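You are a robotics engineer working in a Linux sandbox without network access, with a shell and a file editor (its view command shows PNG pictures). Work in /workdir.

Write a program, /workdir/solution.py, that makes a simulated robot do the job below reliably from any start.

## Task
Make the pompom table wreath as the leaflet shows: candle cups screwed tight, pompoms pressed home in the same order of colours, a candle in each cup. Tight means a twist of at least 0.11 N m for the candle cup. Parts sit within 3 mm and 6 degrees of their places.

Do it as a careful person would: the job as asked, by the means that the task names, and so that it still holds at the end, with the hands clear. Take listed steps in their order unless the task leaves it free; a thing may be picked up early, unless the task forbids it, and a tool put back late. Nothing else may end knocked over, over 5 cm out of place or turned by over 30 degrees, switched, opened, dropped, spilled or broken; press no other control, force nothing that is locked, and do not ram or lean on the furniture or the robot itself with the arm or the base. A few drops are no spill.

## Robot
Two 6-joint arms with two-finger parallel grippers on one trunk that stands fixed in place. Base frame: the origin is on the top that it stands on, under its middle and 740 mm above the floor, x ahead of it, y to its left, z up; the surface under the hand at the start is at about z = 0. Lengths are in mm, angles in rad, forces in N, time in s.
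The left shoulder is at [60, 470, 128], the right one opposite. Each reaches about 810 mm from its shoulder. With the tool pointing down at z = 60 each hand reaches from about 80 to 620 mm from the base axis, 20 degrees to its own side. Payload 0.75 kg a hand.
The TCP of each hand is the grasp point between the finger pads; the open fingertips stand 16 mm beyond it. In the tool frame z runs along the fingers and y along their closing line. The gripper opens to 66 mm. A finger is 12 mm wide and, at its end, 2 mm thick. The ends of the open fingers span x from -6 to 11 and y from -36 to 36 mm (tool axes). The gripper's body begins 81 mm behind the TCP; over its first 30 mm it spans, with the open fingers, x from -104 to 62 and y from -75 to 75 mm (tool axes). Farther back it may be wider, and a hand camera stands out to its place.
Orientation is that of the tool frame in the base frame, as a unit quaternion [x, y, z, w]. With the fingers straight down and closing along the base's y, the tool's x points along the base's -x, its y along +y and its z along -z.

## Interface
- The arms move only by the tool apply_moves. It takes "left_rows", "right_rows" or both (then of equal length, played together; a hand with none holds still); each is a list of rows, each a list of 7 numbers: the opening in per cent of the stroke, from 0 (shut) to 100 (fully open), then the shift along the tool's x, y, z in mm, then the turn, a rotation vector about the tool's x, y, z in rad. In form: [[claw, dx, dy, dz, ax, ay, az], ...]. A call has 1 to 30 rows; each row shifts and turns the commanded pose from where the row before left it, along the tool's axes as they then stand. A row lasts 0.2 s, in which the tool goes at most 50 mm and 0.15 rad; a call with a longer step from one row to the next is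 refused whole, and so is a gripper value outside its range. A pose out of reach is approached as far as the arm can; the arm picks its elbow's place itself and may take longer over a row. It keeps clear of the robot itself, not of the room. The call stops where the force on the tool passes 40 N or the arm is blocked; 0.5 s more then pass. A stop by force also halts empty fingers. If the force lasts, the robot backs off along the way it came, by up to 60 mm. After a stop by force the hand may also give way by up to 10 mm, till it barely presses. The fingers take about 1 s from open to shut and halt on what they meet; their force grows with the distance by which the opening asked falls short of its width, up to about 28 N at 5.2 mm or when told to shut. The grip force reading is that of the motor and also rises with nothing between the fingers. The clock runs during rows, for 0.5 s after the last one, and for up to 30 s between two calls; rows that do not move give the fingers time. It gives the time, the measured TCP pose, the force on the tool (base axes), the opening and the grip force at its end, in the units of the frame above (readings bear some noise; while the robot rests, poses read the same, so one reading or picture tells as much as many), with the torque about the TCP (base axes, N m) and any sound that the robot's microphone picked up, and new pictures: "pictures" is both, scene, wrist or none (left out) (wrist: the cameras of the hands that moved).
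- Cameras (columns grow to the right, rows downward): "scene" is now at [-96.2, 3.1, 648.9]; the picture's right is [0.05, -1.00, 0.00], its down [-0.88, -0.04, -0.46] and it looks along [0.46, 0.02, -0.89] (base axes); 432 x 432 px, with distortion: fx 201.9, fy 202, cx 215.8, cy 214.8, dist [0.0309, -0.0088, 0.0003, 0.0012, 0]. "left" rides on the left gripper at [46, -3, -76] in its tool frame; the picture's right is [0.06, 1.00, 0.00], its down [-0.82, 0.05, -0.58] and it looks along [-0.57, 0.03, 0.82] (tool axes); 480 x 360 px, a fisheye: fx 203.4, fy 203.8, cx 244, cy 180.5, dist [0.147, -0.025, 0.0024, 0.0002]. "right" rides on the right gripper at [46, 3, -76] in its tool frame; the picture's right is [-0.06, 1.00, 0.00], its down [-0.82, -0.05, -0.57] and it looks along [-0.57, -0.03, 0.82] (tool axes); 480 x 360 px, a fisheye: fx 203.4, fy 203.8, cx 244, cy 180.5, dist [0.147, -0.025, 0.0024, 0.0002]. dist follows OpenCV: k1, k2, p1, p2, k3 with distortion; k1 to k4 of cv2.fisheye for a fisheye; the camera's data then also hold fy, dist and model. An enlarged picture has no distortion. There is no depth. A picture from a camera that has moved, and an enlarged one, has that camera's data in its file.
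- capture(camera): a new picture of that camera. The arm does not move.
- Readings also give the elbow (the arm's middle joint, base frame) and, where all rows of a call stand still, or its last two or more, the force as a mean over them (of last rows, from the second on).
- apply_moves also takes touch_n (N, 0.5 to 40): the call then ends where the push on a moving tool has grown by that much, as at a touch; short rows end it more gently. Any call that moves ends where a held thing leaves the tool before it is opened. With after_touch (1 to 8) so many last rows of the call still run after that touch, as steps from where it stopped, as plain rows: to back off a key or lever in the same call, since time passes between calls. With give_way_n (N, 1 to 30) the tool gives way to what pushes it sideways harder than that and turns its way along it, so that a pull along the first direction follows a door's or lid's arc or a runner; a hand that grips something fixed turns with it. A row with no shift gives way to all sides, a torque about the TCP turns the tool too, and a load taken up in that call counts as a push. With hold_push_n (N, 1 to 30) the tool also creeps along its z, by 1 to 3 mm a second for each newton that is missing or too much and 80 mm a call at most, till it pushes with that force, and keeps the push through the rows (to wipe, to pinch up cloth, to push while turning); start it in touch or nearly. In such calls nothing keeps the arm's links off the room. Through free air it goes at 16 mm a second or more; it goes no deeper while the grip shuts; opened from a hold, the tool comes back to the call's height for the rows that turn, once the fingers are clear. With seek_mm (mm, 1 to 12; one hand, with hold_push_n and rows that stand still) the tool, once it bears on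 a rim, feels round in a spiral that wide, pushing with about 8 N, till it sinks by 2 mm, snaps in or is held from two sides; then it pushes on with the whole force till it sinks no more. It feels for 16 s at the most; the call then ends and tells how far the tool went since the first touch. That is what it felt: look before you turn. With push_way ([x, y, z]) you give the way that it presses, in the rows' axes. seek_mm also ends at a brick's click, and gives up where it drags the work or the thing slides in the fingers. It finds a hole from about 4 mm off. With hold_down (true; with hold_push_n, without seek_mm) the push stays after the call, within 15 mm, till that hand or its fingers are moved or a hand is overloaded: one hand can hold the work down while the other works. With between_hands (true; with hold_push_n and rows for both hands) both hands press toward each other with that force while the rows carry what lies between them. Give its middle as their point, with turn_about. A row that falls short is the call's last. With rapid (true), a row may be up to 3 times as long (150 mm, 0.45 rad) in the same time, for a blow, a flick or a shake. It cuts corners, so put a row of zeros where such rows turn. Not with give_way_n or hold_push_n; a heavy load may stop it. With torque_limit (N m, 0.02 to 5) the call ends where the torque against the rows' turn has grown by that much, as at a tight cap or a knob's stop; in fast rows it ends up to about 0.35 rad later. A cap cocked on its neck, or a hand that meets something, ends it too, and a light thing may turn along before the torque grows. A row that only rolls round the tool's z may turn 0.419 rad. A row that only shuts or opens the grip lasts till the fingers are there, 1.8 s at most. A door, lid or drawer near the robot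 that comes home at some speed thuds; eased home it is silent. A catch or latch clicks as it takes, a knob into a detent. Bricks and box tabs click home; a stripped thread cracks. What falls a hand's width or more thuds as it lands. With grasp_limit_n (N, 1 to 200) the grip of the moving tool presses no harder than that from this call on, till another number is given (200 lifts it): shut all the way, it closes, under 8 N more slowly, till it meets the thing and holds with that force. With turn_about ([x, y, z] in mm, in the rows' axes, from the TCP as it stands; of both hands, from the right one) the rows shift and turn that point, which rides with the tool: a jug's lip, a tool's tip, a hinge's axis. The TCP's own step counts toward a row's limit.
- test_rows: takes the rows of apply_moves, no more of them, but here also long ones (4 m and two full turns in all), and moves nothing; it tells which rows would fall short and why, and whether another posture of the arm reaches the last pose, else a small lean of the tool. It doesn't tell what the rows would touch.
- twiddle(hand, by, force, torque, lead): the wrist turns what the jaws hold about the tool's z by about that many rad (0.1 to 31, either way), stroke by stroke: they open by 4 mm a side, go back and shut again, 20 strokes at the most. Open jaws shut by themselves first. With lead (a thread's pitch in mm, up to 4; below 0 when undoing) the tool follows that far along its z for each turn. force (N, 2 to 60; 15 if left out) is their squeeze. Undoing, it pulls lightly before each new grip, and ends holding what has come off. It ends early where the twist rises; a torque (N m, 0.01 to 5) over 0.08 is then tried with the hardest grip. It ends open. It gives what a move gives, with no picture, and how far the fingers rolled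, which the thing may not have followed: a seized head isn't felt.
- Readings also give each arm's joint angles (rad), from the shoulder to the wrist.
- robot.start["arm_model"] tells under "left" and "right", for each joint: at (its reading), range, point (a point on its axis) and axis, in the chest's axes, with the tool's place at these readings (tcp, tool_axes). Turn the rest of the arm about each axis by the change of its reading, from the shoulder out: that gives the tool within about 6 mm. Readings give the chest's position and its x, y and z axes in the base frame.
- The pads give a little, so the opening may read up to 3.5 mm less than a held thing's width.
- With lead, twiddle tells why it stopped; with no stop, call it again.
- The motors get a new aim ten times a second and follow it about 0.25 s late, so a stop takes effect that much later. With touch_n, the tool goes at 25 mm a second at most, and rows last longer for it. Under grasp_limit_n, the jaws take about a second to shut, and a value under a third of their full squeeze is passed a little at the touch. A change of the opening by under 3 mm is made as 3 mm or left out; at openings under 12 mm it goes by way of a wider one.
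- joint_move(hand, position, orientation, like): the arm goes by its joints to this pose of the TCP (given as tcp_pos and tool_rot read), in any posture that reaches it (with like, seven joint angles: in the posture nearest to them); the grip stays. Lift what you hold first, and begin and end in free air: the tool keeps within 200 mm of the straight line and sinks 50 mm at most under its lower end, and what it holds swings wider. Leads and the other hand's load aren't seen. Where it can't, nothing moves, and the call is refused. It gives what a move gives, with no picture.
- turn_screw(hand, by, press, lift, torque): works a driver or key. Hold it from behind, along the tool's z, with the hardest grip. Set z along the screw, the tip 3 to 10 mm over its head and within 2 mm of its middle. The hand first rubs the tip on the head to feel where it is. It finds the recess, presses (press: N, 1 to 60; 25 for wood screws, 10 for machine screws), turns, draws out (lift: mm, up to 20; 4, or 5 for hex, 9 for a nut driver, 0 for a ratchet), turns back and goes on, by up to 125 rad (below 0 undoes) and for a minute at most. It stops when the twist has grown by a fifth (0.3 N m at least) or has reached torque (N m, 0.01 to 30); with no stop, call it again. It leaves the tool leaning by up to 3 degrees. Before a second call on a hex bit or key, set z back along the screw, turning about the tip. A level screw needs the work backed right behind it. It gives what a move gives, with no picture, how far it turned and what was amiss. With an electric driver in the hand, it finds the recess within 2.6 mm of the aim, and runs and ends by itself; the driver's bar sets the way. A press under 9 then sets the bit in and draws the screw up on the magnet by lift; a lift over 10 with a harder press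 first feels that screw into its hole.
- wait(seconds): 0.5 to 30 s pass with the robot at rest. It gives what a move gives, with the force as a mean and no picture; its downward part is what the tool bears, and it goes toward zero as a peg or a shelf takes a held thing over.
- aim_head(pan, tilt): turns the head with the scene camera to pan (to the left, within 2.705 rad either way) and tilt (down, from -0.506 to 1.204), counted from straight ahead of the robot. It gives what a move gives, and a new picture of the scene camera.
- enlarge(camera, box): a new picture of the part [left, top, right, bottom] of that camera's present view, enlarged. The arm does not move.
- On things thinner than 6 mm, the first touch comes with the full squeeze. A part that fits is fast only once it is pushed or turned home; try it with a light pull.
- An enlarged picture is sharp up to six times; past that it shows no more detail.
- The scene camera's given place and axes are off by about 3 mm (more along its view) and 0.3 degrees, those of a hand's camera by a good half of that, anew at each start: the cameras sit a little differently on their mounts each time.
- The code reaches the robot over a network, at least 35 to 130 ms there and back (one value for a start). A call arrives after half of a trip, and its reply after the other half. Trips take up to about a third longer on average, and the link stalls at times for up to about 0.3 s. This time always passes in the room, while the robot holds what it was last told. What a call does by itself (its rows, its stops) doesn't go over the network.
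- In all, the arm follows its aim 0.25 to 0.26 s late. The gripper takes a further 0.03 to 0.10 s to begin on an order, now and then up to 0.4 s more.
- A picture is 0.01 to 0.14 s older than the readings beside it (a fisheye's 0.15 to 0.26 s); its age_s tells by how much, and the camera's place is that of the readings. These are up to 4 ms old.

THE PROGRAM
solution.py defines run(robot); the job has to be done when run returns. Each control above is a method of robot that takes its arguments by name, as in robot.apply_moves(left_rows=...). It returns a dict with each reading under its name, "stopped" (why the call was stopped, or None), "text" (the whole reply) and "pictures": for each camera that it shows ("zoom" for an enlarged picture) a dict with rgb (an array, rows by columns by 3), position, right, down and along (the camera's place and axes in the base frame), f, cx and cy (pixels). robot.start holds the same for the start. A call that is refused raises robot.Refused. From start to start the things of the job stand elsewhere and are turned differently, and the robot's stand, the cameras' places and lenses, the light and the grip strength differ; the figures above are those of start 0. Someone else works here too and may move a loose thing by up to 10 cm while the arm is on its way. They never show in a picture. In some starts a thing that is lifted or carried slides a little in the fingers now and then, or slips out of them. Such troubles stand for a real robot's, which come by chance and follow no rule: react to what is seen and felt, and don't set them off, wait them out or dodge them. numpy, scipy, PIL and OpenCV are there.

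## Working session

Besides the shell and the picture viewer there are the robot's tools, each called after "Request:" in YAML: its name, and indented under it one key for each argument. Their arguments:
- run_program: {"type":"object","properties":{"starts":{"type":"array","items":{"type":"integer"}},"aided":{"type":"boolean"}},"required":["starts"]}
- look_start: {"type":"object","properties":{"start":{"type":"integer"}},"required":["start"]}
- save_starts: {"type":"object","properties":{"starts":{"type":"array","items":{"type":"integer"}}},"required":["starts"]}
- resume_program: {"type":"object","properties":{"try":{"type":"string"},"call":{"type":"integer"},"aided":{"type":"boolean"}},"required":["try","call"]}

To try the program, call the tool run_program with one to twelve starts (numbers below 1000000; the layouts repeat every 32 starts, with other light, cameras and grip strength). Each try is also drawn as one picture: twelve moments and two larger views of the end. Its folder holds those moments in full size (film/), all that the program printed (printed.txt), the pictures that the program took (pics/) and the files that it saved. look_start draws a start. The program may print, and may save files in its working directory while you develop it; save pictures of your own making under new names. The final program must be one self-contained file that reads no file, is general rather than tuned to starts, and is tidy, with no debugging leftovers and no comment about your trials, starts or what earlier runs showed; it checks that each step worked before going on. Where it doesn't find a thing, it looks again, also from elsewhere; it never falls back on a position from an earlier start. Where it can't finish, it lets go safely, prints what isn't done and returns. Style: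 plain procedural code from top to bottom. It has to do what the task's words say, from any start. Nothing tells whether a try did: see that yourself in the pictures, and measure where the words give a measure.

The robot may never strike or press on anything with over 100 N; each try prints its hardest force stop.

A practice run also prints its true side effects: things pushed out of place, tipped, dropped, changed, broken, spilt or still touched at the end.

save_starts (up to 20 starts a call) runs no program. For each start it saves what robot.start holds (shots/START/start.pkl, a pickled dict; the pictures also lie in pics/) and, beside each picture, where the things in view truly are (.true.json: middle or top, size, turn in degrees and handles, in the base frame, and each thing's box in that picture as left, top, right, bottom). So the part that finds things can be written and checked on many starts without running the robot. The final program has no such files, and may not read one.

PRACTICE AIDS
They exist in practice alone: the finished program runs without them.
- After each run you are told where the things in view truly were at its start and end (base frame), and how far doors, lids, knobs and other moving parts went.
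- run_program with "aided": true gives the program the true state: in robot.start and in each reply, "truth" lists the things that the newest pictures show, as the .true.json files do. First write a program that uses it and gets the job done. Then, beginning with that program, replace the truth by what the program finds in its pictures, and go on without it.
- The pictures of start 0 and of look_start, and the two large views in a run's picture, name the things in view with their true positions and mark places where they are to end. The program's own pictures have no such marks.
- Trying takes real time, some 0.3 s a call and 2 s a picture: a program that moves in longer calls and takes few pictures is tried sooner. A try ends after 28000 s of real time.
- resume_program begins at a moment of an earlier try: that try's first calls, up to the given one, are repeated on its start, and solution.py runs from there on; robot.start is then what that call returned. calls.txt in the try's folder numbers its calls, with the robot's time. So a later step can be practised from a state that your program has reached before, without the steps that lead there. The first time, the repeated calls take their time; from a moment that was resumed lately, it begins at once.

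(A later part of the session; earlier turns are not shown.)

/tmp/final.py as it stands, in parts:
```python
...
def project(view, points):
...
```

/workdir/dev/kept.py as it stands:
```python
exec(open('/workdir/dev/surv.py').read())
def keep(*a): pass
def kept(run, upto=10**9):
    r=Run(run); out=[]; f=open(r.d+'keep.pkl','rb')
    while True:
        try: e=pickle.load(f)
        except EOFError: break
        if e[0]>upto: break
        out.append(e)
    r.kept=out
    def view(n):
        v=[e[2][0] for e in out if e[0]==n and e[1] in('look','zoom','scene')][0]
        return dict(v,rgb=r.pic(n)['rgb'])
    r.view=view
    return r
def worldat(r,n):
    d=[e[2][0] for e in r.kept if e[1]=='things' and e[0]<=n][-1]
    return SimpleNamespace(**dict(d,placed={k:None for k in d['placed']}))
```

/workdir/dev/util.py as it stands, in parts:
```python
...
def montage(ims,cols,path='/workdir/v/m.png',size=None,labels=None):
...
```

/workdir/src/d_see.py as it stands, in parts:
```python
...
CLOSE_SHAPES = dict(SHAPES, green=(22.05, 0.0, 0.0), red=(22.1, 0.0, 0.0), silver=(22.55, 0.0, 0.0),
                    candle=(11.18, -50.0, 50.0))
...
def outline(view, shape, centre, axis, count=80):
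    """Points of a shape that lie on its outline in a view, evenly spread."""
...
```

Request:
run_program:
  starts: [1017,1018,1019,1020,1021,1022,1023,1024,1025,1026,1027,1028]
  aided: true

```text
start 1017: the program ran to its end; ended at 1732 s after 1063 calls; force stops 0; side effects: none; picture: runs/034_start1017/film.png
truly, at the start (base frame, mm): battery candle middle [294.0, 385.0, 72.0], turned -90.0 degrees; battery candle middle [394.0, 385.0, 72.0], turned -90.0 degrees; battery candle middle [294.0, -345.0, 72.0], turned -90.0 degrees; battery candle middle [394.0, -345.0, 72.0], turned -90.0 degrees; candle cup middle [541.0, 295.0, 25.0], turned 137.0 degrees; candle cup middle [504.0, 225.0, 25.0], turned -90.0 degrees; candle cup middle [489.0, -190.0, 25.0], turned 133.0 degrees; candle cup middle [563.0, -337.0, 25.0], turned -27.0 degrees; wreath pompom middle [507.0, 289.0, 36.0], turned -19.0 degrees; wreath pompom middle [269.0, -260.0, 42.0], turned -90.0 degrees; wreath pompom middle [231.0, 230.0, 30.0], turned -21.0 degrees; wreath pompom middle [344.0, -185.0, 42.0], turned -90.0 degrees; wreath pompom middle [419.0, 225.0, 42.0], turned -90.0 degrees; wreath pompom middle [485.0, -325.0, 31.0], turned 72.0 degrees; wreath pompom middle [219.0, 340.0, 31.0], turned 149.0 degrees; wreath pompom middle [72.0, -170.0, 18.0], turned 61.0 degrees
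truly, at the end (base frame, mm): battery candle middle [298.0, 104.0, 105.0], turned 154.0 degrees; battery candle middle [465.0, 104.0, 105.0], turned -175.0 degrees; battery candle middle [466.0, -62.0, 105.0], turned 44.0 degrees; battery candle middle [299.0, -63.0, 105.0], turned 24.0 degrees; candle cup middle [466.0, -62.0, 47.0], turned -8.0 degrees; candle cup middle [465.0, 105.0, 47.0], turned -122.0 degrees; candle cup middle [298.0, 104.0, 47.0], turned -152.0 degrees; candle cup middle [299.0, -63.0, 47.0], turned 31.0 degrees; wreath pompom middle [426.0, 130.0, 46.0], turned 42.0 degrees; wreath pompom middle [491.0, -24.0, 46.0], turned -8.0 degrees; wreath pompom middle [272.0, 65.0, 46.0], turned 32.0 degrees; wreath pompom middle [337.0, -89.0, 46.0], turned -96.0 degrees; wreath pompom middle [381.0, 139.0, 46.0], turned -23.0 degrees; wreath pompom middle [264.0, 20.0, 46.0], turned -7.0 degrees; wreath pompom middle [500.0, 21.0, 46.0], turned 61.0 degrees; wreath pompom middle [382.0, -97.0, 46.0], turned 167.0 degrees
The wreath is done.
20

start 1018: the program ran to its end; ended at 1460 s after 915 calls; force stops 0; side effects: none; picture: runs/034_start1018/film.png
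truly, at the start (base frame, mm): battery candle middle [294.0, 385.0, 72.0], turned -90.0 degrees; battery candle middle [394.0, 385.0, 72.0], turned -90.0 degrees; battery candle middle [294.0, -345.0, 72.0], turned -90.0 degrees; battery candle middle [394.0, -345.0, 72.0], turned -90.0 degrees; candle cup middle [530.0, 324.0, 25.0], turned 142.0 degrees; candle cup middle [504.0, 225.0, 25.0], turned -90.0 degrees; candle cup middle [504.0, -185.0, 25.0], turned -90.0 degrees; candle cup middle [559.0, -235.0, 25.0], turned -90.0 degrees; wreath pompom middle [386.0, 434.0, 31.0], turned -100.0 degrees; wreath pompom middle [235.0, -287.0, 30.0], turned 180.0 degrees; wreath pompom middle [209.0, 228.0, 31.0], turned 123.0 degrees; wreath pompom middle [344.0, -185.0, 42.0], turned -90.0 degrees; wreath pompom middle [419.0, 225.0, 42.0], turned -90.0 degrees; wreath pompom middle [419.0, -260.0, 42.0], turned -90.0 degrees; wreath pompom middle [479.0, 422.0, 31.0], turned -98.0 degrees; wreath pompom middle [269.0, -185.0, 42.0], turned -90.0 degrees
truly, at the end (base frame, mm): battery candle middle [299.0, 101.0, 105.0], turned 112.0 degrees; battery candle middle [466.0, 102.0, 105.0], turned -114.0 degrees; battery candle middle [467.0, -65.0, 105.0], turned -114.0 degrees; battery candle middle [300.0, -66.0, 105.0], turned -42.0 degrees; candle cup middle [299.0, 101.0, 47.0], turned -104.0 degrees; candle cup middle [466.0, 102.0, 47.0], turned -97.0 degrees; candle cup middle [300.0, -65.0, 47.0], turned -55.0 degrees; candle cup middle [467.0, -65.0, 47.0], turned -75.0 degrees; wreath pompom middle [274.0, 63.0, 46.0], turned 145.0 degrees; wreath pompom middle [492.0, -26.0, 46.0], turned -111.0 degrees; wreath pompom middle [428.0, 128.0, 46.0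], turned 102.0 degrees; wreath pompom middle [338.0, -91.0, 46.0], turned -103.0 degrees; wreath pompom middle [383.0, 136.0, 46.0], turned -121.0 degrees; wreath pompom middle [265.0, 18.0, 46.0], turned 67.0 degrees; wreath pompom middle [501.0, 19.0, 46.0], turned 150.0 degrees; wreath pompom middle [384.0, -100.0, 46.0], turned -98.0 degrees
The wreath is done.
20

start 1019: the program ran to its end; ended at 1572 s after 988 calls; force stops 0; side effects: none; picture: runs/034_start1019/film.png
truly, at the start (base frame, mm): battery candle middle [294.0, 385.0, 72.0], turned -90.0 degrees; battery candle middle [394.0, 385.0, 72.0], turned -90.0 degrees; battery candle middle [294.0, -345.0, 72.0], turned -90.0 degrees; battery candle middle [394.0, -345.0, 72.0], turned -90.0 degrees; candle cup middle [364.0, 444.0, 25.0], turned -164.0 degrees; candle cup middle [504.0, 225.0, 25.0], turned -90.0 degrees; candle cup middle [504.0, -185.0, 25.0], turned -90.0 degrees; candle cup middle [603.0, -234.0, 16.0], turned 90.0 degrees; wreath pompom middle [271.0, 332.0, 35.0], turned 85.0 degrees; wreath pompom middle [423.0, -401.0, 31.0], turned 95.0 degrees; wreath pompom middle [263.0, 186.0, 30.0], turned -28.0 degrees; wreath pompom middle [344.0, -185.0, 42.0], turned -90.0 degrees; wreath pompom middle [419.0, 225.0, 42.0], turned -90.0 degrees; wreath pompom middle [272.0, -519.0, 18.0], turned 121.0 degrees; wreath pompom middle [551.0, 293.0, 31.0], turned 14.0 degrees; wreath pompom middle [269.0, -185.0, 42.0], turned -90.0 degrees
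truly, at the end (base frame, mm): battery candle middle [301.0, 103.0, 105.0], turned -167.0 degrees; battery candle middle [467.0, 93.0, 105.0], turned -104.0 degrees; battery candle middle [458.0, -74.0, 105.0], turned 71.0 degrees; battery candle middle [291.0, -64.0, 105.0], turned 114.0 degrees; candle cup middle [301.0, 102.0, 47.0], turned 102.0 degrees; candle cup middle [467.0, 93.0, 47.0], turned -93.0 degrees; candle cup middle [291.0, -64.0, 47.0], turned -58.0 degrees; candle cup middle [458.0, -74.0, 47.0], turned -165.0 degrees; wreath pompom middle [273.0, 66.0, 46.0], turned 44.0 degrees; wreath pompom middle [485.0, -37.0, 46.0], turned -92.0 degrees; wreath pompom middle [430.0, 120.0, 46.0], turned 162.0 degrees; wreath pompom middle [328.0, -92.0, 46.0], turned -81.0 degrees; wreath pompom middle [386.0, 132.0, 46.0], turned -13.0 degrees; wreath pompom middle [261.0, 21.0, 46.0], turned 133.0 degrees; wreath pompom middle [497.0, 7.0, 46.0], turned 47.0 degrees; wreath pompom middle [372.0, -104.0, 46.0], turned 167.0 degrees
The wreath is done.
20

start 1020: the program ran to its end; ended at 1704 s after 1117 calls; force stops 0; side effects: none; picture: runs/034_start1020/film.png
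truly, at the start (base frame, mm): battery candle middle [294.0, 385.0, 72.0], turned -90.0 degrees; battery candle middle [394.0, 385.0, 72.0], turned -90.0 degrees; battery candle middle [294.0, -345.0, 72.0], turned -90.0 degrees; battery candle middle [394.0, -345.0, 72.0], turned -90.0 degrees; candle cup middle [451.0, 368.0, 25.0], turned 177.0 degrees; candle cup middle [504.0, 225.0, 25.0], turned -90.0 degrees; candle cup middle [483.0, -191.0, 25.0], turned 106.0 degrees; candle cup middle [552.0, -251.0, 25.0], turned 143.0 degrees; wreath pompom middle [221.0, 403.0, 30.0], turned -94.0 degrees; wreath pompom middle [269.0, -260.0, 42.0], turned -90.0 degrees; wreath pompom middle [234.0, 207.0, 30.0], turned -42.0 degrees; wreath pompom middle [344.0, -185.0, 42.0], turned -90.0 degrees; wreath pompom middle [458.0, 202.0, 34.0], turned -17.0 degrees; wreath pompom middle [467.0, -397.0, 31.0], turned -163.0 degrees; wreath pompom middle [208.0, 316.0, 31.0], turned 79.0 degrees; wreath pompom middle [269.0, -185.0, 42.0], turned -90.0 degrees
truly, at the end (base frame, mm): battery candle middle [468.0, 105.0, 105.0], turned -165.0 degrees; battery candle middle [301.0, 105.0, 105.0], turned 105.0 degrees; battery candle middle [468.0, -62.0, 105.0], turned -68.0 degrees; battery candle middle [301.0, -62.0, 105.0], turned -39.0 degrees; candle cup middle [301.0, 105.0, 47.0], turned 161.0 degrees; candle cup middle [468.0, 105.0, 47.0], turned -90.0 degrees; candle cup middle [468.0, -62.0, 47.0], turned 135.0 degrees; candle cup middle [301.0, -62.0, 47.0], turned -172.0 degrees; wreath pompom middle [430.0, 130.0, 46.0], turned 105.0 degrees; wreath pompom middle [493.0, -24.0, 46.0], turned -17.0 degrees; wreath pompom middle [275.0, 67.0, 46.0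], turned -158.0 degrees; wreath pompom middle [339.0, -88.0, 46.0], turned -101.0 degrees; wreath pompom middle [502.0, 21.0, 46.0], turned 90.0 degrees; wreath pompom middle [266.0, 22.0, 46.0], turned 155.0 degrees; wreath pompom middle [385.0, 139.0, 46.0], turned 103.0 degrees; wreath pompom middle [384.0, -97.0, 46.0], turned 161.0 degrees
The wreath is done.
20

start 1021: the program ran to its end; ended at 1734 s after 1112 calls; force stops 0; side effects: none; picture: runs/034_start1021/film.png
truly, at the start (base frame, mm): battery candle middle [294.0, 385.0, 72.0], turned -90.0 degrees; battery candle middle [394.0, 385.0, 72.0], turned -90.0 degrees; battery candle middle [294.0, -345.0, 72.0], turned -90.0 degrees; battery candle middle [394.0, -345.0, 72.0], turned -90.0 degrees; candle cup middle [533.0, 393.0, 25.0], turned -84.0 degrees; candle cup middle [504.0, 225.0, 25.0], turned -90.0 degrees; candle cup middle [523.0, -163.0, 25.0], turned -11.0 degrees; candle cup middle [559.0, -229.0, 25.0], turned -180.0 degrees; wreath pompom middle [221.0, 361.0, 31.0], turned -170.0 degrees; wreath pompom middle [228.0, -403.0, 31.0], turned -144.0 degrees; wreath pompom middle [269.0, 225.0, 42.0], turned -90.0 degrees; wreath pompom middle [344.0, -185.0, 42.0], turned -90.0 degrees; wreath pompom middle [419.0, 225.0, 42.0], turned -90.0 degrees; wreath pompom middle [369.0, -417.0, 31.0], turned 162.0 degrees; wreath pompom middle [508.0, 365.0, 31.0], turned -1.0 degrees; wreath pompom middle [215.0, -182.0, 31.0], turned -162.0 degrees
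truly, at the end (base frame, mm): battery candle middle [294.0, 102.0, 105.0], turned 162.0 degrees; battery candle middle [461.0, 96.0, 105.0], turned -116.0 degrees; battery candle middle [455.0, -71.0, 105.0], turned -80.0 degrees; battery candle middle [288.0, -65.0, 105.0], turned 46.0 degrees; candle cup middle [295.0, 102.0, 47.0], turned 65.0 degrees; candle cup middle [462.0, 96.0, 47.0], turned -85.0 degrees; candle cup middle [455.0, -71.0, 47.0], turned -13.0 degrees; candle cup middle [288.0, -64.0, 47.0], turned -143.0 degrees; wreath pompom middle [268.0, 65.0, 46.0], turned -79.0 degrees; wreath pompom middle [482.0, -34.0, 46.0], turned -170.0 degrees; wreath pompom middle [424.0, 123.0, 46.0], turned -99.0 degrees; wreath pompom middle [326.0, -91.0, 46.0], turned -77.0 degrees; wreath pompom middle [379.0, 134.0, 46.0], turned -24.0 degrees; wreath pompom middle [493.0, 11.0, 46.0], turned -177.0 degrees; wreath pompom middle [257.0, 20.0, 46.0], turned 106.0 degrees; wreath pompom middle [371.0, -102.0, 46.0], turned 113.0 degrees
The wreath is done.
20

start 1022: the program ran to its end; ended at 1735 s after 1133 calls; force stops 0; side effects: none; picture: runs/034_start1022/film.png
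truly, at the start (base frame, mm): battery candle middle [294.0, 385.0, 72.0], turned -90.0 degrees; battery candle middle [394.0, 385.0, 72.0], turned -90.0 degrees; battery candle middle [294.0, -345.0, 72.0], turned -90.0 degrees; battery candle middle [394.0, -345.0, 72.0], turned -90.0 degrees; candle cup middle [337.0, 453.0, 25.0], turned 151.0 degrees; candle cup middle [476.0, 220.0, 25.0], turned -21.0 degrees; candle cup middle [504.0, -185.0, 25.0], turned -90.0 degrees; candle cup middle [512.0, -242.0, 25.0], turned 58.0 degrees; wreath pompom middle [144.0, 274.0, 18.0], turned 78.0 degrees; wreath pompom middle [251.0, -388.0, 30.0], turned 96.0 degrees; wreath pompom middle [269.0, 225.0, 42.0], turned -90.0 degrees; wreath pompom middle [344.0, -185.0, 42.0], turned -90.0 degrees; wreath pompom middle [419.0, 225.0, 42.0], turned -90.0 degrees; wreath pompom middle [338.0, -292.0, 35.0], turned -126.0 degrees; wreath pompom middle [464.0, 333.0, 31.0], turned 57.0 degrees; wreath pompom middle [223.0, -173.0, 31.0], turned 30.0 degrees
truly, at the end (base frame, mm): battery candle middle [467.0, 101.0, 105.0], turned -165.0 degrees; battery candle middle [300.0, 107.0, 105.0], turned -22.0 degrees; battery candle middle [462.0, -65.0, 105.0], turned -168.0 degrees; battery candle middle [295.0, -60.0, 105.0], turned -44.0 degrees; candle cup middle [300.0, 106.0, 47.0], turned 57.0 degrees; candle cup middle [467.0, 101.0, 47.0], turned -17.0 degrees; candle cup middle [462.0, -66.0, 47.0], turned -57.0 degrees; candle cup middle [295.0, -60.0, 47.0], turned 100.0 degrees; wreath pompom middle [274.0, 69.0, 46.0], turned 24.0 degrees; wreath pompom middle [489.0, -28.0, 46.0], turned -171.0 degrees; wreath pompom middle [430.0, 128.0, 46.0], turned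 -2.0 degrees; wreath pompom middle [333.0, -87.0, 46.0], turned -108.0 degrees; wreath pompom middle [385.0, 138.0, 46.0], turned -117.0 degrees; wreath pompom middle [499.0, 17.0, 46.0], turned -82.0 degrees; wreath pompom middle [263.0, 24.0, 46.0], turned 65.0 degrees; wreath pompom middle [378.0, -98.0, 46.0], turned 158.0 degrees
The wreath is done.
20

start 1023: the program ran to its end; ended at 1839 s after 1190 calls; force stops 0; side effects: none; picture: runs/034_start1023/film.png
truly, at the start (base frame, mm): battery candle middle [294.0, 385.0, 72.0], turned -90.0 degrees; battery candle middle [394.0, 385.0, 72.0], turned -90.0 degrees; battery candle middle [294.0, -345.0, 72.0], turned -90.0 degrees; battery candle middle [394.0, -345.0, 72.0], turned -90.0 degrees; candle cup middle [448.0, 395.0, 25.0], turned -63.0 degrees; candle cup middle [504.0, 225.0, 25.0], turned -90.0 degrees; candle cup middle [490.0, -199.0, 25.0], turned 2.0 degrees; candle cup middle [508.0, -334.0, 25.0], turned -179.0 degrees; wreath pompom middle [288.0, 336.0, 33.0], turned -68.0 degrees; wreath pompom middle [283.0, -299.0, 36.0], turned 56.0 degrees; wreath pompom middle [166.0, 222.0, 30.0], turned -179.0 degrees; wreath pompom middle [344.0, -185.0, 42.0], turned -90.0 degrees; wreath pompom middle [419.0, 225.0, 42.0], turned -90.0 degrees; wreath pompom middle [419.0, -260.0, 42.0], turned -90.0 degrees; wreath pompom middle [427.0, 543.0, 25.0], turned -52.0 degrees; wreath pompom middle [269.0, -185.0, 42.0], turned -90.0 degrees
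truly, at the end (base frame, mm): battery candle middle [300.0, 100.0, 105.0], turned 69.0 degrees; battery candle middle [466.0, 101.0, 105.0], turned -115.0 degrees; battery candle middle [300.0, -66.0, 105.0], turned -39.0 degrees; battery candle middle [467.0, -66.0, 105.0], turned 135.0 degrees; candle cup middle [299.0, 101.0, 47.0], turned -97.0 degrees; candle cup middle [466.0, 101.0, 47.0], turned -97.0 degrees; candle cup middle [467.0, -66.0, 47.0], turned 30.0 degrees; candle cup middle [300.0, -66.0, 47.0], turned -132.0 degrees; wreath pompom middle [428.0, 127.0, 46.0], turned 99.0 degrees; wreath pompom middle [492.0, -27.0, 46.0], turned 75.0 degrees; wreath pompom middle [338.0, -92.0, 46.0], turned -20.0 degrees; wreath pompom middle [274.0, 63.0, 46.0], turned -57.0 degrees; wreath pompom middle [383.0, 136.0, 46.0], turned -22.0 degrees; wreath pompom middle [265.0, 17.0, 46.0], turned 73.0 degrees; wreath pompom middle [501.0, 18.0, 46.0], turned 66.0 degrees; wreath pompom middle [383.0, -100.0, 46.0], turned -95.0 degrees
The wreath is done.
20

start 1024: the program ran to its end; ended at 1541 s after 963 calls; force stops 0; side effects: none; picture: runs/034_start1024/film.png
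truly, at the start (base frame, mm): battery candle middle [294.0, 385.0, 72.0], turned -90.0 degrees; battery candle middle [394.0, 385.0, 72.0], turned -90.0 degrees; battery candle middle [294.0, -345.0, 72.0], turned -90.0 degrees; battery candle middle [394.0, -345.0, 72.0], turned -90.0 degrees; candle cup middle [373.0, 494.0, 16.0], turned -5.0 degrees; candle cup middle [504.0, 225.0, 25.0], turned -90.0 degrees; candle cup middle [506.0, -170.0, 25.0], turned 99.0 degrees; candle cup middle [529.0, -314.0, 25.0], turned 125.0 degrees; wreath pompom middle [511.0, 353.0, 30.0], turned 43.0 degrees; wreath pompom middle [339.0, -399.0, 30.0], turned 43.0 degrees; wreath pompom middle [269.0, 225.0, 42.0], turned -90.0 degrees; wreath pompom middle [344.0, -185.0, 42.0], turned -90.0 degrees; wreath pompom middle [419.0, 225.0, 42.0], turned -90.0 degrees; wreath pompom middle [466.0, -306.0, 30.0], turned -132.0 degrees; wreath pompom middle [479.0, 426.0, 30.0], turned -120.0 degrees; wreath pompom middle [269.0, -185.0, 42.0], turned -90.0 degrees
truly, at the end (base frame, mm): battery candle middle [299.0, 102.0, 105.0], turned -81.0 degrees; battery candle middle [466.0, 102.0, 105.0], turned 44.0 degrees; battery candle middle [466.0, -65.0, 105.0], turned 5.0 degrees; battery candle middle [299.0, -64.0, 105.0], turned -42.0 degrees; candle cup middle [299.0, 102.0, 47.0], turned 174.0 degrees; candle cup middle [466.0, 102.0, 47.0], turned -90.0 degrees; candle cup middle [466.0, -65.0, 47.0], turned 137.0 degrees; candle cup middle [299.0, -65.0, 47.0], turned 168.0 degrees; wreath pompom middle [273.0, 64.0, 46.0], turned 57.0 degrees; wreath pompom middle [491.0, -26.0, 46.0], turned -124.0 degrees; wreath pompom middle [428.0, 128.0, 46.0], turned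 -96.0 degrees; wreath pompom middle [337.0, -90.0, 46.0], turned -109.0 degrees; wreath pompom middle [383.0, 137.0, 46.0], turned -117.0 degrees; wreath pompom middle [500.0, 19.0, 46.0], turned -117.0 degrees; wreath pompom middle [264.0, 19.0, 46.0], turned 36.0 degrees; wreath pompom middle [382.0, -99.0, 46.0], turned -109.0 degrees
The wreath is done.
20

start 1025: the program ran to its end; ended at 1576 s after 1061 calls; force stops 0; side effects: none; picture: runs/034_start1025/film.png
truly, at the start (base frame, mm): battery candle middle [294.0, 385.0, 72.0], turned -90.0 degrees; battery candle middle [394.0, 385.0, 72.0], turned -90.0 degrees; battery candle middle [294.0, -345.0, 72.0], turned -90.0 degrees; battery candle middle [394.0, -345.0, 72.0], turned -90.0 degrees; candle cup middle [488.0, 429.0, 25.0], turned 118.0 degrees; candle cup middle [504.0, 225.0, 25.0], turned -90.0 degrees; candle cup middle [499.0, -163.0, 25.0], turned 173.0 degrees; candle cup middle [541.0, -254.0, 25.0], turned 81.0 degrees; wreath pompom middle [208.0, 360.0, 31.0], turned -79.0 degrees; wreath pompom middle [129.0, -243.0, 18.0], turned -57.0 degrees; wreath pompom middle [233.0, 210.0, 30.0], turned -60.0 degrees; wreath pompom middle [344.0, -185.0, 42.0], turned -90.0 degrees; wreath pompom middle [419.0, 225.0, 42.0], turned -90.0 degrees; wreath pompom middle [481.0, -343.0, 31.0], turned -138.0 degrees; wreath pompom middle [482.0, 307.0, 31.0], turned 178.0 degrees; wreath pompom middle [120.0, -145.0, 18.0], turned 63.0 degrees
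truly, at the end (base frame, mm): battery candle middle [264.0, 86.0, 105.0], turned -99.0 degrees; battery candle middle [430.0, 104.0, 105.0], turned -125.0 degrees; battery candle middle [449.0, -62.0, 105.0], turned 38.0 degrees; battery candle middle [283.0, -80.0, 105.0], turned 30.0 degrees; candle cup middle [264.0, 85.0, 47.0], turned 64.0 degrees; candle cup middle [430.0, 104.0, 47.0], turned -91.0 degrees; candle cup middle [449.0, -62.0, 47.0], turned -157.0 degrees; candle cup middle [283.0, -80.0, 47.0], turned 125.0 degrees; wreath pompom middle [243.0, 45.0, 46.0], turned -144.0 degrees; wreath pompom middle [324.0, -102.0, 46.0], turned -29.0 degrees; wreath pompom middle [389.0, 125.0, 46.0], turned 175.0 degrees; wreath pompom middle [470.0, -21.0, 46.0], turned -109.0 degrees; wreath pompom middle [344.0, 129.0, 46.0], turned -3.0 degrees; wreath pompom middle [474.0, 25.0, 46.0], turned 162.0 degrees; wreath pompom middle [240.0, -1.0, 46.0], turned 172.0 degrees; wreath pompom middle [370.0, -105.0, 46.0], turned 92.0 degrees
The wreath is done.
20

start 1026: the program ran to its end; ended at 1591 s after 1002 calls; force stops 0; side effects: none; picture: runs/034_start1026/film.png
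truly, at the start (base frame, mm): battery candle middle [294.0, 385.0, 72.0], turned -90.0 degrees; battery candle middle [394.0, 385.0, 72.0], turned -90.0 degrees; battery candle middle [294.0, -345.0, 72.0], turned -90.0 degrees; battery candle middle [394.0, -345.0, 72.0], turned -90.0 degrees; candle cup middle [497.0, 425.0, 25.0], turned 32.0 degrees; candle cup middle [479.0, 218.0, 25.0], turned 129.0 degrees; candle cup middle [504.0, -185.0, 25.0], turned -90.0 degrees; wreath pompom middle [198.0, 302.0, 24.0], turned 162.0 degrees; wreath pompom middle [481.0, -267.0, 30.0], turned 63.0 degrees; wreath pompom middle [276.0, 202.0, 42.0], turned -178.0 degrees; wreath pompom middle [344.0, -185.0, 42.0], turned -90.0 degrees; wreath pompom middle [419.0, 225.0, 42.0], turned -90.0 degrees; wreath pompom middle [419.0, -260.0, 42.0], turned -90.0 degrees; wreath pompom middle [469.0, 298.0, 30.0], turned 73.0 degrees; wreath pompom middle [229.0, -177.0, 30.0], turned 19.0 degrees; wreath pompom middle [344.0, -260.0, 42.0], turned -90.0 degrees
truly, at the end (base frame, mm): battery candle middle [299.0, 103.0, 105.0], turned 111.0 degrees; battery candle middle [465.0, 101.0, 105.0], turned -112.0 degrees; battery candle middle [464.0, -66.0, 105.0], turned 37.0 degrees; battery candle middle [296.0, -64.0, 105.0], turned -32.0 degrees; candle cup middle [465.0, 101.0, 47.0], turned 2.0 degrees; candle cup middle [298.0, 103.0, 47.0], turned 102.0 degrees; candle cup middle [296.0, -64.0, 47.0], turned -60.0 degrees; candle cup middle [463.0, -66.0, 47.0], turned 172.0 degrees; wreath pompom middle [272.0, 65.0, 46.0], turned -162.0 degrees; wreath pompom middle [489.0, -28.0, 46.0], turned 28.0 degrees; wreath pompom middle [427.0, 127.0, 46.0], turned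 110.0 degrees; wreath pompom middle [334.0, -90.0, 46.0], turned -95.0 degrees; wreath pompom middle [382.0, 136.0, 46.0], turned -17.0 degrees; wreath pompom middle [379.0, -100.0, 46.0], turned -65.0 degrees; wreath pompom middle [263.0, 20.0, 46.0], turned 56.0 degrees; wreath pompom middle [499.0, 17.0, 46.0], turned -109.0 degrees
The wreath is done.
20

start 1027: the program ran to its end; ended at 1554 s after 991 calls; force stops 0; side effects: none; picture: runs/034_start1027/film.png
truly, at the start (base frame, mm): battery candle middle [294.0, 335.0, 72.0], turned -90.0 degrees; battery candle middle [394.0, 335.0, 72.0], turned -90.0 degrees; battery candle middle [294.0, -395.0, 72.0], turned -90.0 degrees; battery candle middle [394.0, -395.0, 72.0], turned -90.0 degrees; candle cup middle [451.0, 328.0, 25.0], turned 106.0 degrees; candle cup middle [514.0, 147.0, 25.0], turned -124.0 degrees; candle cup middle [504.0, -235.0, 25.0], turned -90.0 degrees; candle cup middle [533.0, -330.0, 25.0], turned 142.0 degrees; wreath pompom middle [526.0, 288.0, 31.0], turned -137.0 degrees; wreath pompom middle [262.0, -445.0, 31.0], turned 1.0 degrees; wreath pompom middle [228.0, 153.0, 30.0], turned 19.0 degrees; wreath pompom middle [344.0, -235.0, 42.0], turned -90.0 degrees; wreath pompom middle [419.0, 175.0, 42.0], turned -90.0 degrees; wreath pompom middle [338.0, -348.0, 35.0], turned 166.0 degrees; wreath pompom middle [419.0, 250.0, 42.0], turned -90.0 degrees; wreath pompom middle [233.0, -238.0, 30.0], turned -35.0 degrees
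truly, at the end (base frame, mm): battery candle middle [291.0, 57.0, 105.0], turned 108.0 degrees; battery candle middle [457.0, 63.0, 105.0], turned -100.0 degrees; battery candle middle [463.0, -104.0, 105.0], turned 54.0 degrees; battery candle middle [297.0, -109.0, 105.0], turned -173.0 degrees; candle cup middle [291.0, 57.0, 47.0], turned 70.0 degrees; candle cup middle [458.0, 63.0, 47.0], turned -149.0 degrees; candle cup middle [464.0, -104.0, 47.0], turned -51.0 degrees; candle cup middle [297.0, -110.0, 47.0], turned 179.0 degrees; wreath pompom middle [419.0, 87.0, 46.0], turned 147.0 degrees; wreath pompom middle [488.0, -65.0, 46.0], turned -136.0 degrees; wreath pompom middle [267.0, 18.0, 46.0], turned 32.0 degrees; wreath pompom middle [336.0, -134.0, 46.0], turned -86.0 degrees; wreath pompom middle [373.0, 95.0, 46.0], turned -27.0 degrees; wreath pompom middle [381.0, -141.0, 46.0], turned 32.0 degrees; wreath pompom middle [259.0, -27.0, 46.0], turned 148.0 degrees; wreath pompom middle [495.0, -19.0, 46.0], turned 172.0 degrees
The wreath is done.
20

start 1028: the program ran to its end; ended at 1712 s after 1115 calls; force stops 0; side effects: none; picture: runs/034_start1028/film.png
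truly, at the start (base frame, mm): battery candle middle [294.0, 385.0, 72.0], turned -90.0 degrees; battery candle middle [394.0, 385.0, 72.0], turned -90.0 degrees; battery candle middle [294.0, -345.0, 72.0], turned -90.0 degrees; battery candle middle [394.0, -345.0, 72.0], turned -90.0 degrees; candle cup middle [527.0, 332.0, 25.0], turned 66.0 degrees; candle cup middle [509.0, 234.0, 25.0], turned -47.0 degrees; candle cup middle [485.0, -194.0, 25.0], turned -58.0 degrees; candle cup middle [561.0, -343.0, 25.0], turned -121.0 degrees; wreath pompom middle [479.0, 407.0, 30.0], turned 84.0 degrees; wreath pompom middle [269.0, -260.0, 42.0], turned -90.0 degrees; wreath pompom middle [269.0, 225.0, 42.0], turned -90.0 degrees; wreath pompom middle [344.0, -185.0, 42.0], turned -90.0 degrees; wreath pompom middle [419.0, 225.0, 42.0], turned -90.0 degrees; wreath pompom middle [280.0, -402.0, 30.0], turned -148.0 degrees; wreath pompom middle [363.0, 522.0, 18.0], turned 171.0 degrees; wreath pompom middle [206.0, -143.0, 30.0], turned 126.0 degrees
truly, at the end (base frame, mm): battery candle middle [293.0, 99.0, 105.0], turned 68.0 degrees; battery candle middle [460.0, 106.0, 105.0], turned 67.0 degrees; battery candle middle [467.0, -60.0, 105.0], turned -115.0 degrees; battery candle middle [300.0, -67.0, 105.0], turned -19.0 degrees; candle cup middle [293.0, 99.0, 47.0], turned -176.0 degrees; candle cup middle [460.0, 106.0, 47.0], turned -45.0 degrees; candle cup middle [300.0, -67.0, 47.0], turned -24.0 degrees; candle cup middle [466.0, -60.0, 47.0], turned -84.0 degrees; wreath pompom middle [420.0, 130.0, 46.0], turned 161.0 degrees; wreath pompom middle [490.0, -21.0, 46.0], turned -22.0 degrees; wreath pompom middle [269.0, 60.0, 46.0], turned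 -72.0 degrees; wreath pompom middle [339.0, -91.0, 46.0], turned -99.0 degrees; wreath pompom middle [262.0, 15.0, 46.0], turned 157.0 degrees; wreath pompom middle [497.0, 24.0, 46.0], turned -113.0 degrees; wreath pompom middle [375.0, 137.0, 46.0], turned 30.0 degrees; wreath pompom middle [384.0, -98.0, 46.0], turned -83.0 degrees
The wreath is done.
20
```

```bash
cd /workdir; for d in runs/034_*; do echo "== $d drops $(grep -c DROP $d/dbg.txt) rest $(grep -c REST $d/dbg.txt) $(grep 'real time' $d/dbg.txt)"; grep TROUBLE $d/dbg.txt | grep -v "test drop" | cut -c1-130; done
```

```text
== runs/034_start1017 drops 3 rest 10 [1063] real time 3559.111 20
[289] TROUBLE the place for the cup part isn't where it was
== runs/034_start1018 drops 1 rest 6 [915] real time 3120.257 20
== runs/034_start1019 drops 2 rest 9 [988] real time 3323.122 20
== runs/034_start1020 drops 4 rest 8 [1117] real time 3585.332 20
[834] TROUBLE the candle part isn't where it was seen
[1048] TROUBLE stopped in row 3 (right hand): the held thing left the tool; the commanded pose is now the measured one
== runs/034_start1021 drops 3 rest 10 [1112] real time 3563.882 20
[318] TROUBLE the place for the cup part isn't where it was
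[893] TROUBLE stopped in row 5 (left hand): the held thing left the tool; the commanded pose is now the measured one
== runs/034_start1022 drops 3 rest 8 [1133] real time 3657.825 20
[165] TROUBLE the cup part isn't where it was seen
[903] TROUBLE the candle part isn't where it was seen
== runs/034_start1023 drops 2 rest 11 [1190] real time 3849.394 20
[442] TROUBLE the green part isn't where it was seen
[901] TROUBLE the hand is blocked
[923] TROUBLE the hand is blocked
[946] TROUBLE the hand is blocked
[969] TROUBLE the candle part isn't where it was seen
[1056] TROUBLE the hand is blocked
[1114] TROUBLE the candle part isn't where it was seen
== runs/034_start1024 drops 2 rest 4 [963] real time 3340.109 20
[721] TROUBLE the hand is blocked
[762] TROUBLE the grip missed the candle part
== runs/034_start1025 drops 3 rest 4 [1061] real time 3405.42 20
[302] TROUBLE the hand is blocked
[489] TROUBLE the place for the red part isn't where it was
[583] TROUBLE the red part didn't go home
[819] TROUBLE the hand is blocked
[843] TROUBLE the hand is blocked
[895] TROUBLE the place for the candle part isn't where it was
== runs/034_start1026 drops 2 rest 7 [1002] real time 3463.134 20
[439] TROUBLE the green part didn't go home
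== runs/034_start1027 drops 3 rest 5 [991] real time 3318.834 20
[80] TROUBLE the place for the cup part isn't where it was
[772] TROUBLE the hand is blocked
[831] TROUBLE the candle part isn't where it was seen
== runs/034_start1028 drops 2 rest 7 [1115] real time 3755.277 20
[628] TROUBLE a pose is out of reach
[828] TROUBLE the grip missed the candle part
[864] TROUBLE the grip missed the candle part
[976] TROUBLE stopped in row 3 (left hand): the held thing left the tool; the commanded pose is now the measured one
[1044] TROUBLE the hand is blocked
```

```bash
cd /workdir && f(){ awk -F'[][]' -v a=$2 -v b=$3 '$2>=a && $2<=b' runs/034_start$1/dbg.txt | grep -v "learn\|ring match" | cut -c1-190; echo; }; f 1023 878 975; f 1023 1040 1057; f 1024 712 763; f 1025 805 844
```

```text
[878] lifted [-2.97, 2.93, 28.45]
[879] DROP candle 17 [-95.13, 371.84, 135.89]
[879] TROUBLE test drop
[894] survey [0, 0, 0, 0, 0] can(-90.0,-365.0,59.0 c3.0) can(10.0,-365.0,59.0 c3.0)
[896] load candle 0.816 [4.38, -0.0, 10.03] [5.94, 0.16, 17.33]
[896]   axis 0.816 16.0 0.0 22.513 -0.004
[896] DELIVER left candle 6 0.542
[896] sight [0.0, 0.0, 20.0, 0.0] 1.0 0.35
[899] rim 0.882 [-0.64, 0.72, 0.0]
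[899] mouth [0.0, 0.0, 31.0] can(-78.9,84.7,177.4 c0.0) TRUE(-79,84,152 T6/-88) [-0.75, 0.53]
[901] close [-14.77, 10.7, -32.96] [-6.67, -39.94, -37.34, -20.98, -8.31, -5.11]
[901] TROUBLE the hand is blocked
[916] survey [0, 0, 0, 0, 0] can(-90.0,-365.0,59.0 c3.0) can(10.0,-365.0,59.0 c3.0)
[918] load candle 1.0 [5.94, 0.16, 17.33] [11.76, 0.34, 20.91]
[918]   axis 1.0 22.513 -0.004 33.691 0.012
[918] DELIVER left candle 6 1.35
[918] sight [0.0, 0.0, 0.0, 0.0] 1.0 0.0
[921] rim 0.639 [-0.01, 0.01, -0.01]
[921] mouth [0.0, 0.0, 31.0] can(-86.4,83.4,150.9 c0.0) TRUE(-88,82,133 T2/216) [-0.04, 0.83]
[923] close [1.13, 16.33, -25.77] [11.82, -31.87, -23.07, 39.94, -3.99, 1.54]
[923] TROUBLE the hand is blocked
[938] survey [0, 0, 0, 0, 0] can(-90.0,-365.0,59.0 c3.0) can(10.0,-365.0,59.0 c3.0)
[940] load candle 0.875 [11.76, 0.34, 20.91] [16.51, -0.29, 26.74]
[940]   axis 0.875 33.691 0.012 39.496 -0.021
[940] DELIVER left candle 6 2.174
[940] sight [-20.0, -20.0, 0.0, 0.0] 1.0 0.756
[943] rim 0.534 [0.56, 0.71, 0.0]
[943] mouth [0.0, 0.0, 31.0] can(-102.4,70.3,145.5 T2/119 c0.0) TRUE(-100,70,136 T10/-77) [-0.71, 0.29]
[946] close [-9.17, 5.43, -17.35] [-4.24, -20.93, -13.9, -31.39, -5.91, 4.04]
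[946] TROUBLE the hand is blocked
[961] survey [0, 0, 0, 0, 0] can(-90.0,-365.0,59.0 c3.0) can(10.0,-365.0,59.0 c3.0)
[961] REST 0.311 can(-256.4,182.5,50.7 c0.0)
[966] PICK left can(-256.4,182.5,50.7 c1.0) 0.951 24.0 0.0 0.0
[969] TROUBLE the candle part isn't where it was seen

[1049] survey [0, 0, 0, 0, 0] can(-90.0,-365.0,59.0 c3.0)
[1051] load candle 1.0 [3.01, 0.26, 10.12] [3.91, 0.61, 21.09]
[1051]   axis 1.0 16.143 -0.003 19.229 0.029
[1051] DELIVER right candle 10 0.524
[1051] sight [0.0, 0.0, 20.0, 0.0] 1.0 0.35
[1054] rim 0.978 [-0.35, -0.11, 0.01]
[1054] mouth [0.0, 0.0, 31.0] can(-81.8,-78.7,179.2 c0.0) TRUE(-82,-79,176 T7/80) [-0.6, -0.73]
[1056] close [-3.45, -5.78, -11.49] [-0.54, -12.53, -14.56, -0.46, -4.14, -4.8]
[1056] TROUBLE the hand is blocked

[713] survey [0, 0, 0, 0, 0] can(-90.0,365.0,59.0 c3.0) can(-90.0,-365.0,59.0 c3.0) can(10.0,-365.0,59.0 c3.0) can(22.4,143.5,41.9 T94/156 c1.2)
[713] PICK left can(22.4,143.5,41.9 T94/156 c1.2) 12.94 112.0 0.0 0.0
[719] close [-2.12, 2.67, -4.76] [2.21, -5.92, -6.12, 0.45, -2.73, -0.65]
[720] close [-2.23, 2.66, -4.63] [2.38, -5.94, -5.55, 0.23, -4.25, 1.26]
[721] close [-2.41, 2.53, -4.51] [-0.95, -5.06, -5.6, 7.99, -3.37, -4.23]
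[721] TROUBLE the hand is blocked
[744] survey [0, 0, 0, 0, 0] can(-90.0,365.0,59.0 c3.0) can(-90.0,-365.0,59.0 c3.0) can(10.0,-365.0,59.0 c3.0) can(22.6,142.8,41.2 T93/157 c1.2)
[744] PICK left can(22.6,142.8,41.2 T93/157 c1.2) 14.064 120.0 0.0 0.0
[747] PICK left can(35.5,150.6,26.4 T88/155 c1.7) 18.616 -104.0 0.0 -2.5
[750] PICK left can(35.1,151.7,30.9 T76/156 c1.6) 21.121 88.0 0.0 -2.5
[753] PICK left can(37.0,151.6,29.1 T80/157 c1.6) 20.704 64.0 0.0 -2.5
[759] close [-3.64, -0.9, -0.96] [-4.91, -5.81, 2.93, -1.91, -12.09, -1.28]
[760] close [-0.92, -2.9, -0.01] [-5.46, 3.97, -5.32, -1.26, 9.93, 0.11]
[761] close [-2.15, -2.27, 3.36] [-5.4, 1.44, 7.31, -2.64, -11.57, -1.49]
[762] grip 0.0 64.0 [2.18, 2.49, -3.23]
[762] TROUBLE the grip missed the candle part

[810] survey [0, 0, 0, 0, 0] can(-90.0,365.0,59.0 c3.0) can(-90.0,-365.0,59.0 c3.0) can(10.0,-365.0,59.0 c3.0)
[812] load candle 1.0 [2.69, 0.31, 8.64] [11.66, 0.41, 14.2]
[812]   axis 1.0 14.448 0.003 7.53 -0.033
[812] DELIVER left candle 2 0.786
[812] sight [20.0, 20.0, 0.0, 0.0] 1.0 0.853
[815] rim 0.995 [0.23, -0.03, 0.01]
[815] mouth [0.0, 0.0, 31.0] can(106.1,103.7,157.6 c0.0) TRUE(105,105,151 T5/-14) [-0.77, 0.63]
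[818] close [-2.57, 2.05, -14.23] [-0.85, -19.06, -11.98, 1.06, 3.21, -2.81]
[819] close [-2.56, 2.07, -14.1] [-1.2, -14.79, -19.35, 1.81, 9.46, -1.66]
[819] TROUBLE the hand is blocked
[834] survey [0, 0, 0, 0, 0] can(-90.0,365.0,59.0 c3.0) can(-90.0,-365.0,59.0 c3.0) can(10.0,-365.0,59.0 c3.0)
[836] load candle 1.0 [11.66, 0.41, 14.2] [12.78, 0.32, 19.85]
[836]   axis 1.0 7.53 -0.033 6.967 -0.018
[836] DELIVER left candle 2 0.932
[836] sight [-20.0, -20.0, 0.0, 0.0] 1.0 0.974
[839] rim 0.995 [-0.23, -0.3, 0.01]
[839] mouth [0.0, 0.0, 31.0] can(62.2,63.5,146.0 T1/119 c0.0) TRUE(61,65,145 T1/-30) [-0.57, 0.81]
[842] close [-1.35, 2.36, -8.42] [1.99, -16.39, 2.26, -0.82, -8.2, -1.27]
[843] close [-1.04, 1.99, -8.21] [1.06, -12.23, -4.74, 0.51, -0.72, 3.47]
[843] TROUBLE the hand is blocked
```

```bash
cd /workdir && f(){ awk -F'[][]' -v a=$2 -v b=$3 '$2>=a && $2<=b' runs/034_start$1/dbg.txt | grep -v "learn\|ring match" | cut -c1-190; echo; }; f 1027 762 773; f 1028 620 629; f 1028 818 865;  f 1028 962 977; f 1028 1034 1045; f 1020 1036 1049; f 1021 882 894
```

```text
[765] survey [0, 0, 0, 0, 0] can(-90.0,-365.0,59.0 c3.0) can(10.0,-365.0,59.0 c3.0)
[767] load candle 1.0 [3.62, 0.2, 9.05] [4.2, -0.06, 17.92]
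[767]   axis 1.0 15.444 -0.001 17.75 -0.04
[767] DELIVER left candle 6 0.538
[767] sight [0.0, 0.0, 20.0, 0.0] 1.0 0.35
[770] rim 0.988 [-0.01, 0.47, -0.01]
[770] mouth [0.0, 0.0, 31.0] can(-90.3,85.4,177.3 c0.0) TRUE(-90,86,173 T6/-75) [-0.71, 0.64]
[772] close [-4.19, 5.35, -12.02] [-0.32, -14.55, -13.2, -6.69, -5.09, 7.8]
[772] TROUBLE the hand is blocked

[621] mouth [-0.03, -0.0, 0.0] sil(-44.2,94.0,113.9 c0.0)  [-0.55, -0.72]
[624] close [0.29, -1.99, -3.22] [-0.4, 5.75, -21.14, 6.84, 10.17, -3.47]
[625] close [-0.2, -1.92, 1.11] [1.48, 5.52, -5.52, -2.27, -5.14, 2.52]
[626] close [0.17, 0.22, 0.41] [1.44, -3.27, 8.02, -3.7, -5.42, -5.03]
[627] feel [0.01, -3.65, -7.37] [2.3, 4.4, 3.5]
[628] in [0.48, -3.38, -7.61] [0.0, 0.0, 0.0]
[628] TROUBLE a pose is out of reach

[820] PICK left can(25.4,155.5,27.4 T80/162 c1.6) 13.202 64.0 0.0 -2.5
[826] close [-1.35, -0.73, -0.11] [-1.85, 0.23, -1.52, -1.96, -1.14, -2.64]
[827] close [-0.97, -0.58, -0.32] [-2.62, -0.47, -0.17, 0.43, -0.94, 3.94]
[828] grip 0.0 88.0 [1.03, 0.84, 0.32]
[828] TROUBLE the grip missed the candle part
[852] survey [0, 0, 0, 0, 0] can(-90.0,365.0,59.0 c3.0) can(-90.0,-365.0,59.0 c3.0) can(10.0,-365.0,59.0 c3.0) can(12.3,147.1,41.6 T93/160 c1.2)
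[852] PICK left can(12.3,147.1,41.6 T93/160 c1.2) 12.725 112.0 0.0 0.0
[855] PICK left can(13.6,157.3,52.3 T105/160 c1.4) 9.598 96.0 0.0 0.0
[861] close [-0.21, 0.85, -1.45] [0.1, -1.89, -1.54, 3.0, 0.83, 1.21]
[862] close [-0.08, 0.87, -1.56] [0.82, -2.91, -0.56, 1.89, -0.2, -4.98]
[863] close [-0.36, 0.56, -1.38] [-0.27, -2.06, -1.2, 2.19, 0.5, -1.5]
[864] grip 0.0 72.0 [0.34, -0.53, 1.38]
[864] TROUBLE the grip missed the candle part

[963] survey [0, 0, 0, 0, 0] can(-90.0,-365.0,59.0 c3.0) can(10.0,-365.0,59.0 c3.0) can(-39.9,-37.3,30.8 T101/166 c1.6)
[963] PICK left can(-39.9,-37.3,30.8 T101/166 c1.6) 8.703 96.0 0.0 0.0
[969] close [1.15, 0.38, -1.21] [1.84, -2.51, 0.66, 0.5, 1.65, 0.04]
[970] close [1.04, -1.45, 2.75] [-0.03, 4.22, 1.17, -0.03, 5.04, -0.07]
[971] close [-1.69, 1.81, -1.05] [-0.41, -2.27, 1.04, -0.07, -11.86, -1.8]
[972] grip 19.2 96.0 [1.62, -1.71, 1.07]
[973] lifted [-1.61, 4.18, 21.29]
[974] REST 1.643 can(-260.2,178.6,11.7 T90/104 c0.0)
[976] TROUBLE stopped in row 3 (left hand): the held thing left the tool; the commanded pose is now the measured one

[1034] grip 20.5 16.0 [0.05, 0.77, 0.8]
[1035] lifted [-3.78, -1.75, 24.03]
[1038] load candle 1.0 [4.55, -0.0, 11.86] [3.77, 0.12, 17.91]
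[1038]   axis 1.0 16.0 0.0 15.783 -0.004
[1038] DELIVER right candle 10 0.527
[1038] sight [0.0, 0.0, 20.0, 0.0] 1.0 0.35
[1041] rim 0.95 [-1.28, -0.19, 0.01]
[1041] mouth [0.0, 0.0, 31.0] can(-81.8,-83.6,177.4 c0.0) TRUE(-82,-86,181 T5/49) [-0.11, -0.96]
[1043] close [-1.46, -2.85, -4.24] [2.35, -4.65, -5.63, -2.7, -4.14, 2.33]
[1044] close [-0.8, -0.59, -3.78] [-0.93, -4.66, -5.33, 0.18, 4.52, 0.98]
[1044] TROUBLE the hand is blocked

[1040] survey [0, 0, 0, 0, 0] can(1.2,-34.0,30.7 T101/-103 c1.8)
[1040] PICK right can(1.2,-34.0,30.7 T101/-103 c1.8) 9.289 96.0 0.0 0.0
[1046] close [-0.32, -0.29, 0.63] [0.42, 0.71, 1.01, -1.67, -3.5, -7.84]
[1047] grip 18.5 104.0 [0.28, 0.28, -0.63]
[1048] TROUBLE stopped in row 3 (right hand): the held thing left the tool; the commanded pose is now the measured one

[885] survey [0, 0, 0, 0, 0] can(-90.0,-365.0,59.0 c3.0) can(10.0,-365.0,59.0 c3.0) can(76.3,193.6,20.4 T91/52 c1.8)
[885] PICK left can(76.3,193.6,20.4 T91/52 c1.8) 9.64 96.0 0.0 0.0
[891] close [0.79, 0.07, 0.51] [2.24, 1.19, -0.16, -3.09, 2.49, 2.3]
[892] grip 20.4 96.0 [-0.78, -0.11, -0.52]
[893] TROUBLE stopped in row 5 (left hand): the held thing left the tool; the commanded pose is now the measured one
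```

```bash
cd /workdir && cat > dev/lview.py <<'E'
exec(open('/workdir/dev/kept.py').read())
ims=[];L=[]
for run,n in [('1027',767),('1028',1038),('1025',812),('1025',836),('1023',896),('1023',1051)]:
    r=kept('034_start'+run,n); v=r.view(n); fit,prior=[e[2] for e in r.kept if e[0]==n and e[1]=='load'][0]
    im=v['rgb'].copy()
    for t,c in ((prior,(255,0,0)),(fit,(0,255,0))):
        cv2.polylines(im,[np.round(project(v,outline(v,CLOSE_SHAPES['candle'],t.centre,t.axis))).astype(np.int32)],True,c,1)
    ims.append(im); L.append(f'{run} {n}')
montage(ims,3,size=(400,400),labels=L)
E
python dev/lview.py; grep -h "mouth.*can(" runs/034_*/dbg.txt | python -c "
import sys,re,numpy as np
d=[]
for l in sys.stdin:
    m=re.search(r'can\(([-\d.]+),([-\d.]+),([-\d.]+).*TRUE\(([-\d]+),([-\d]+),([-\d]+)',l)
    if m: d.append(round(float(m[6])-12.5-float(m[3]),1))
print(sorted(d))"
```

```text
[-37.9, -30.4, -22.0, -19.1, -16.8, -15.7, -13.5, -11.0, -10.7, -9.8, -8.9, -6.3, -5.6, -5.4, -2.9, -2.7, -2.5, -2.4, -2.3, -2.2, -2.2, -2.1, -2.1, -1.9, -1.6, -1.6, -1.5, -1.5, -1.5, -1.4, -1.4, -1.4, -1.4, -1.3, -1.3, -1.2, -1.2, -1.1, -1.1, -1.1, -1.0, -1.0, -1.0, -1.0, -0.9, -0.8, -0.8, -0.8, -0.6, -0.6, -0.6, -0.5, -0.5, -0.5, -0.5, -0.4, -0.4, -0.3, -0.2, -0.2, 0.0, 0.0, 0.1, 0.1, 0.3, 0.5, 0.6, 0.6, 0.6, 0.9, 1.5, 1.8, 2.2]
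```

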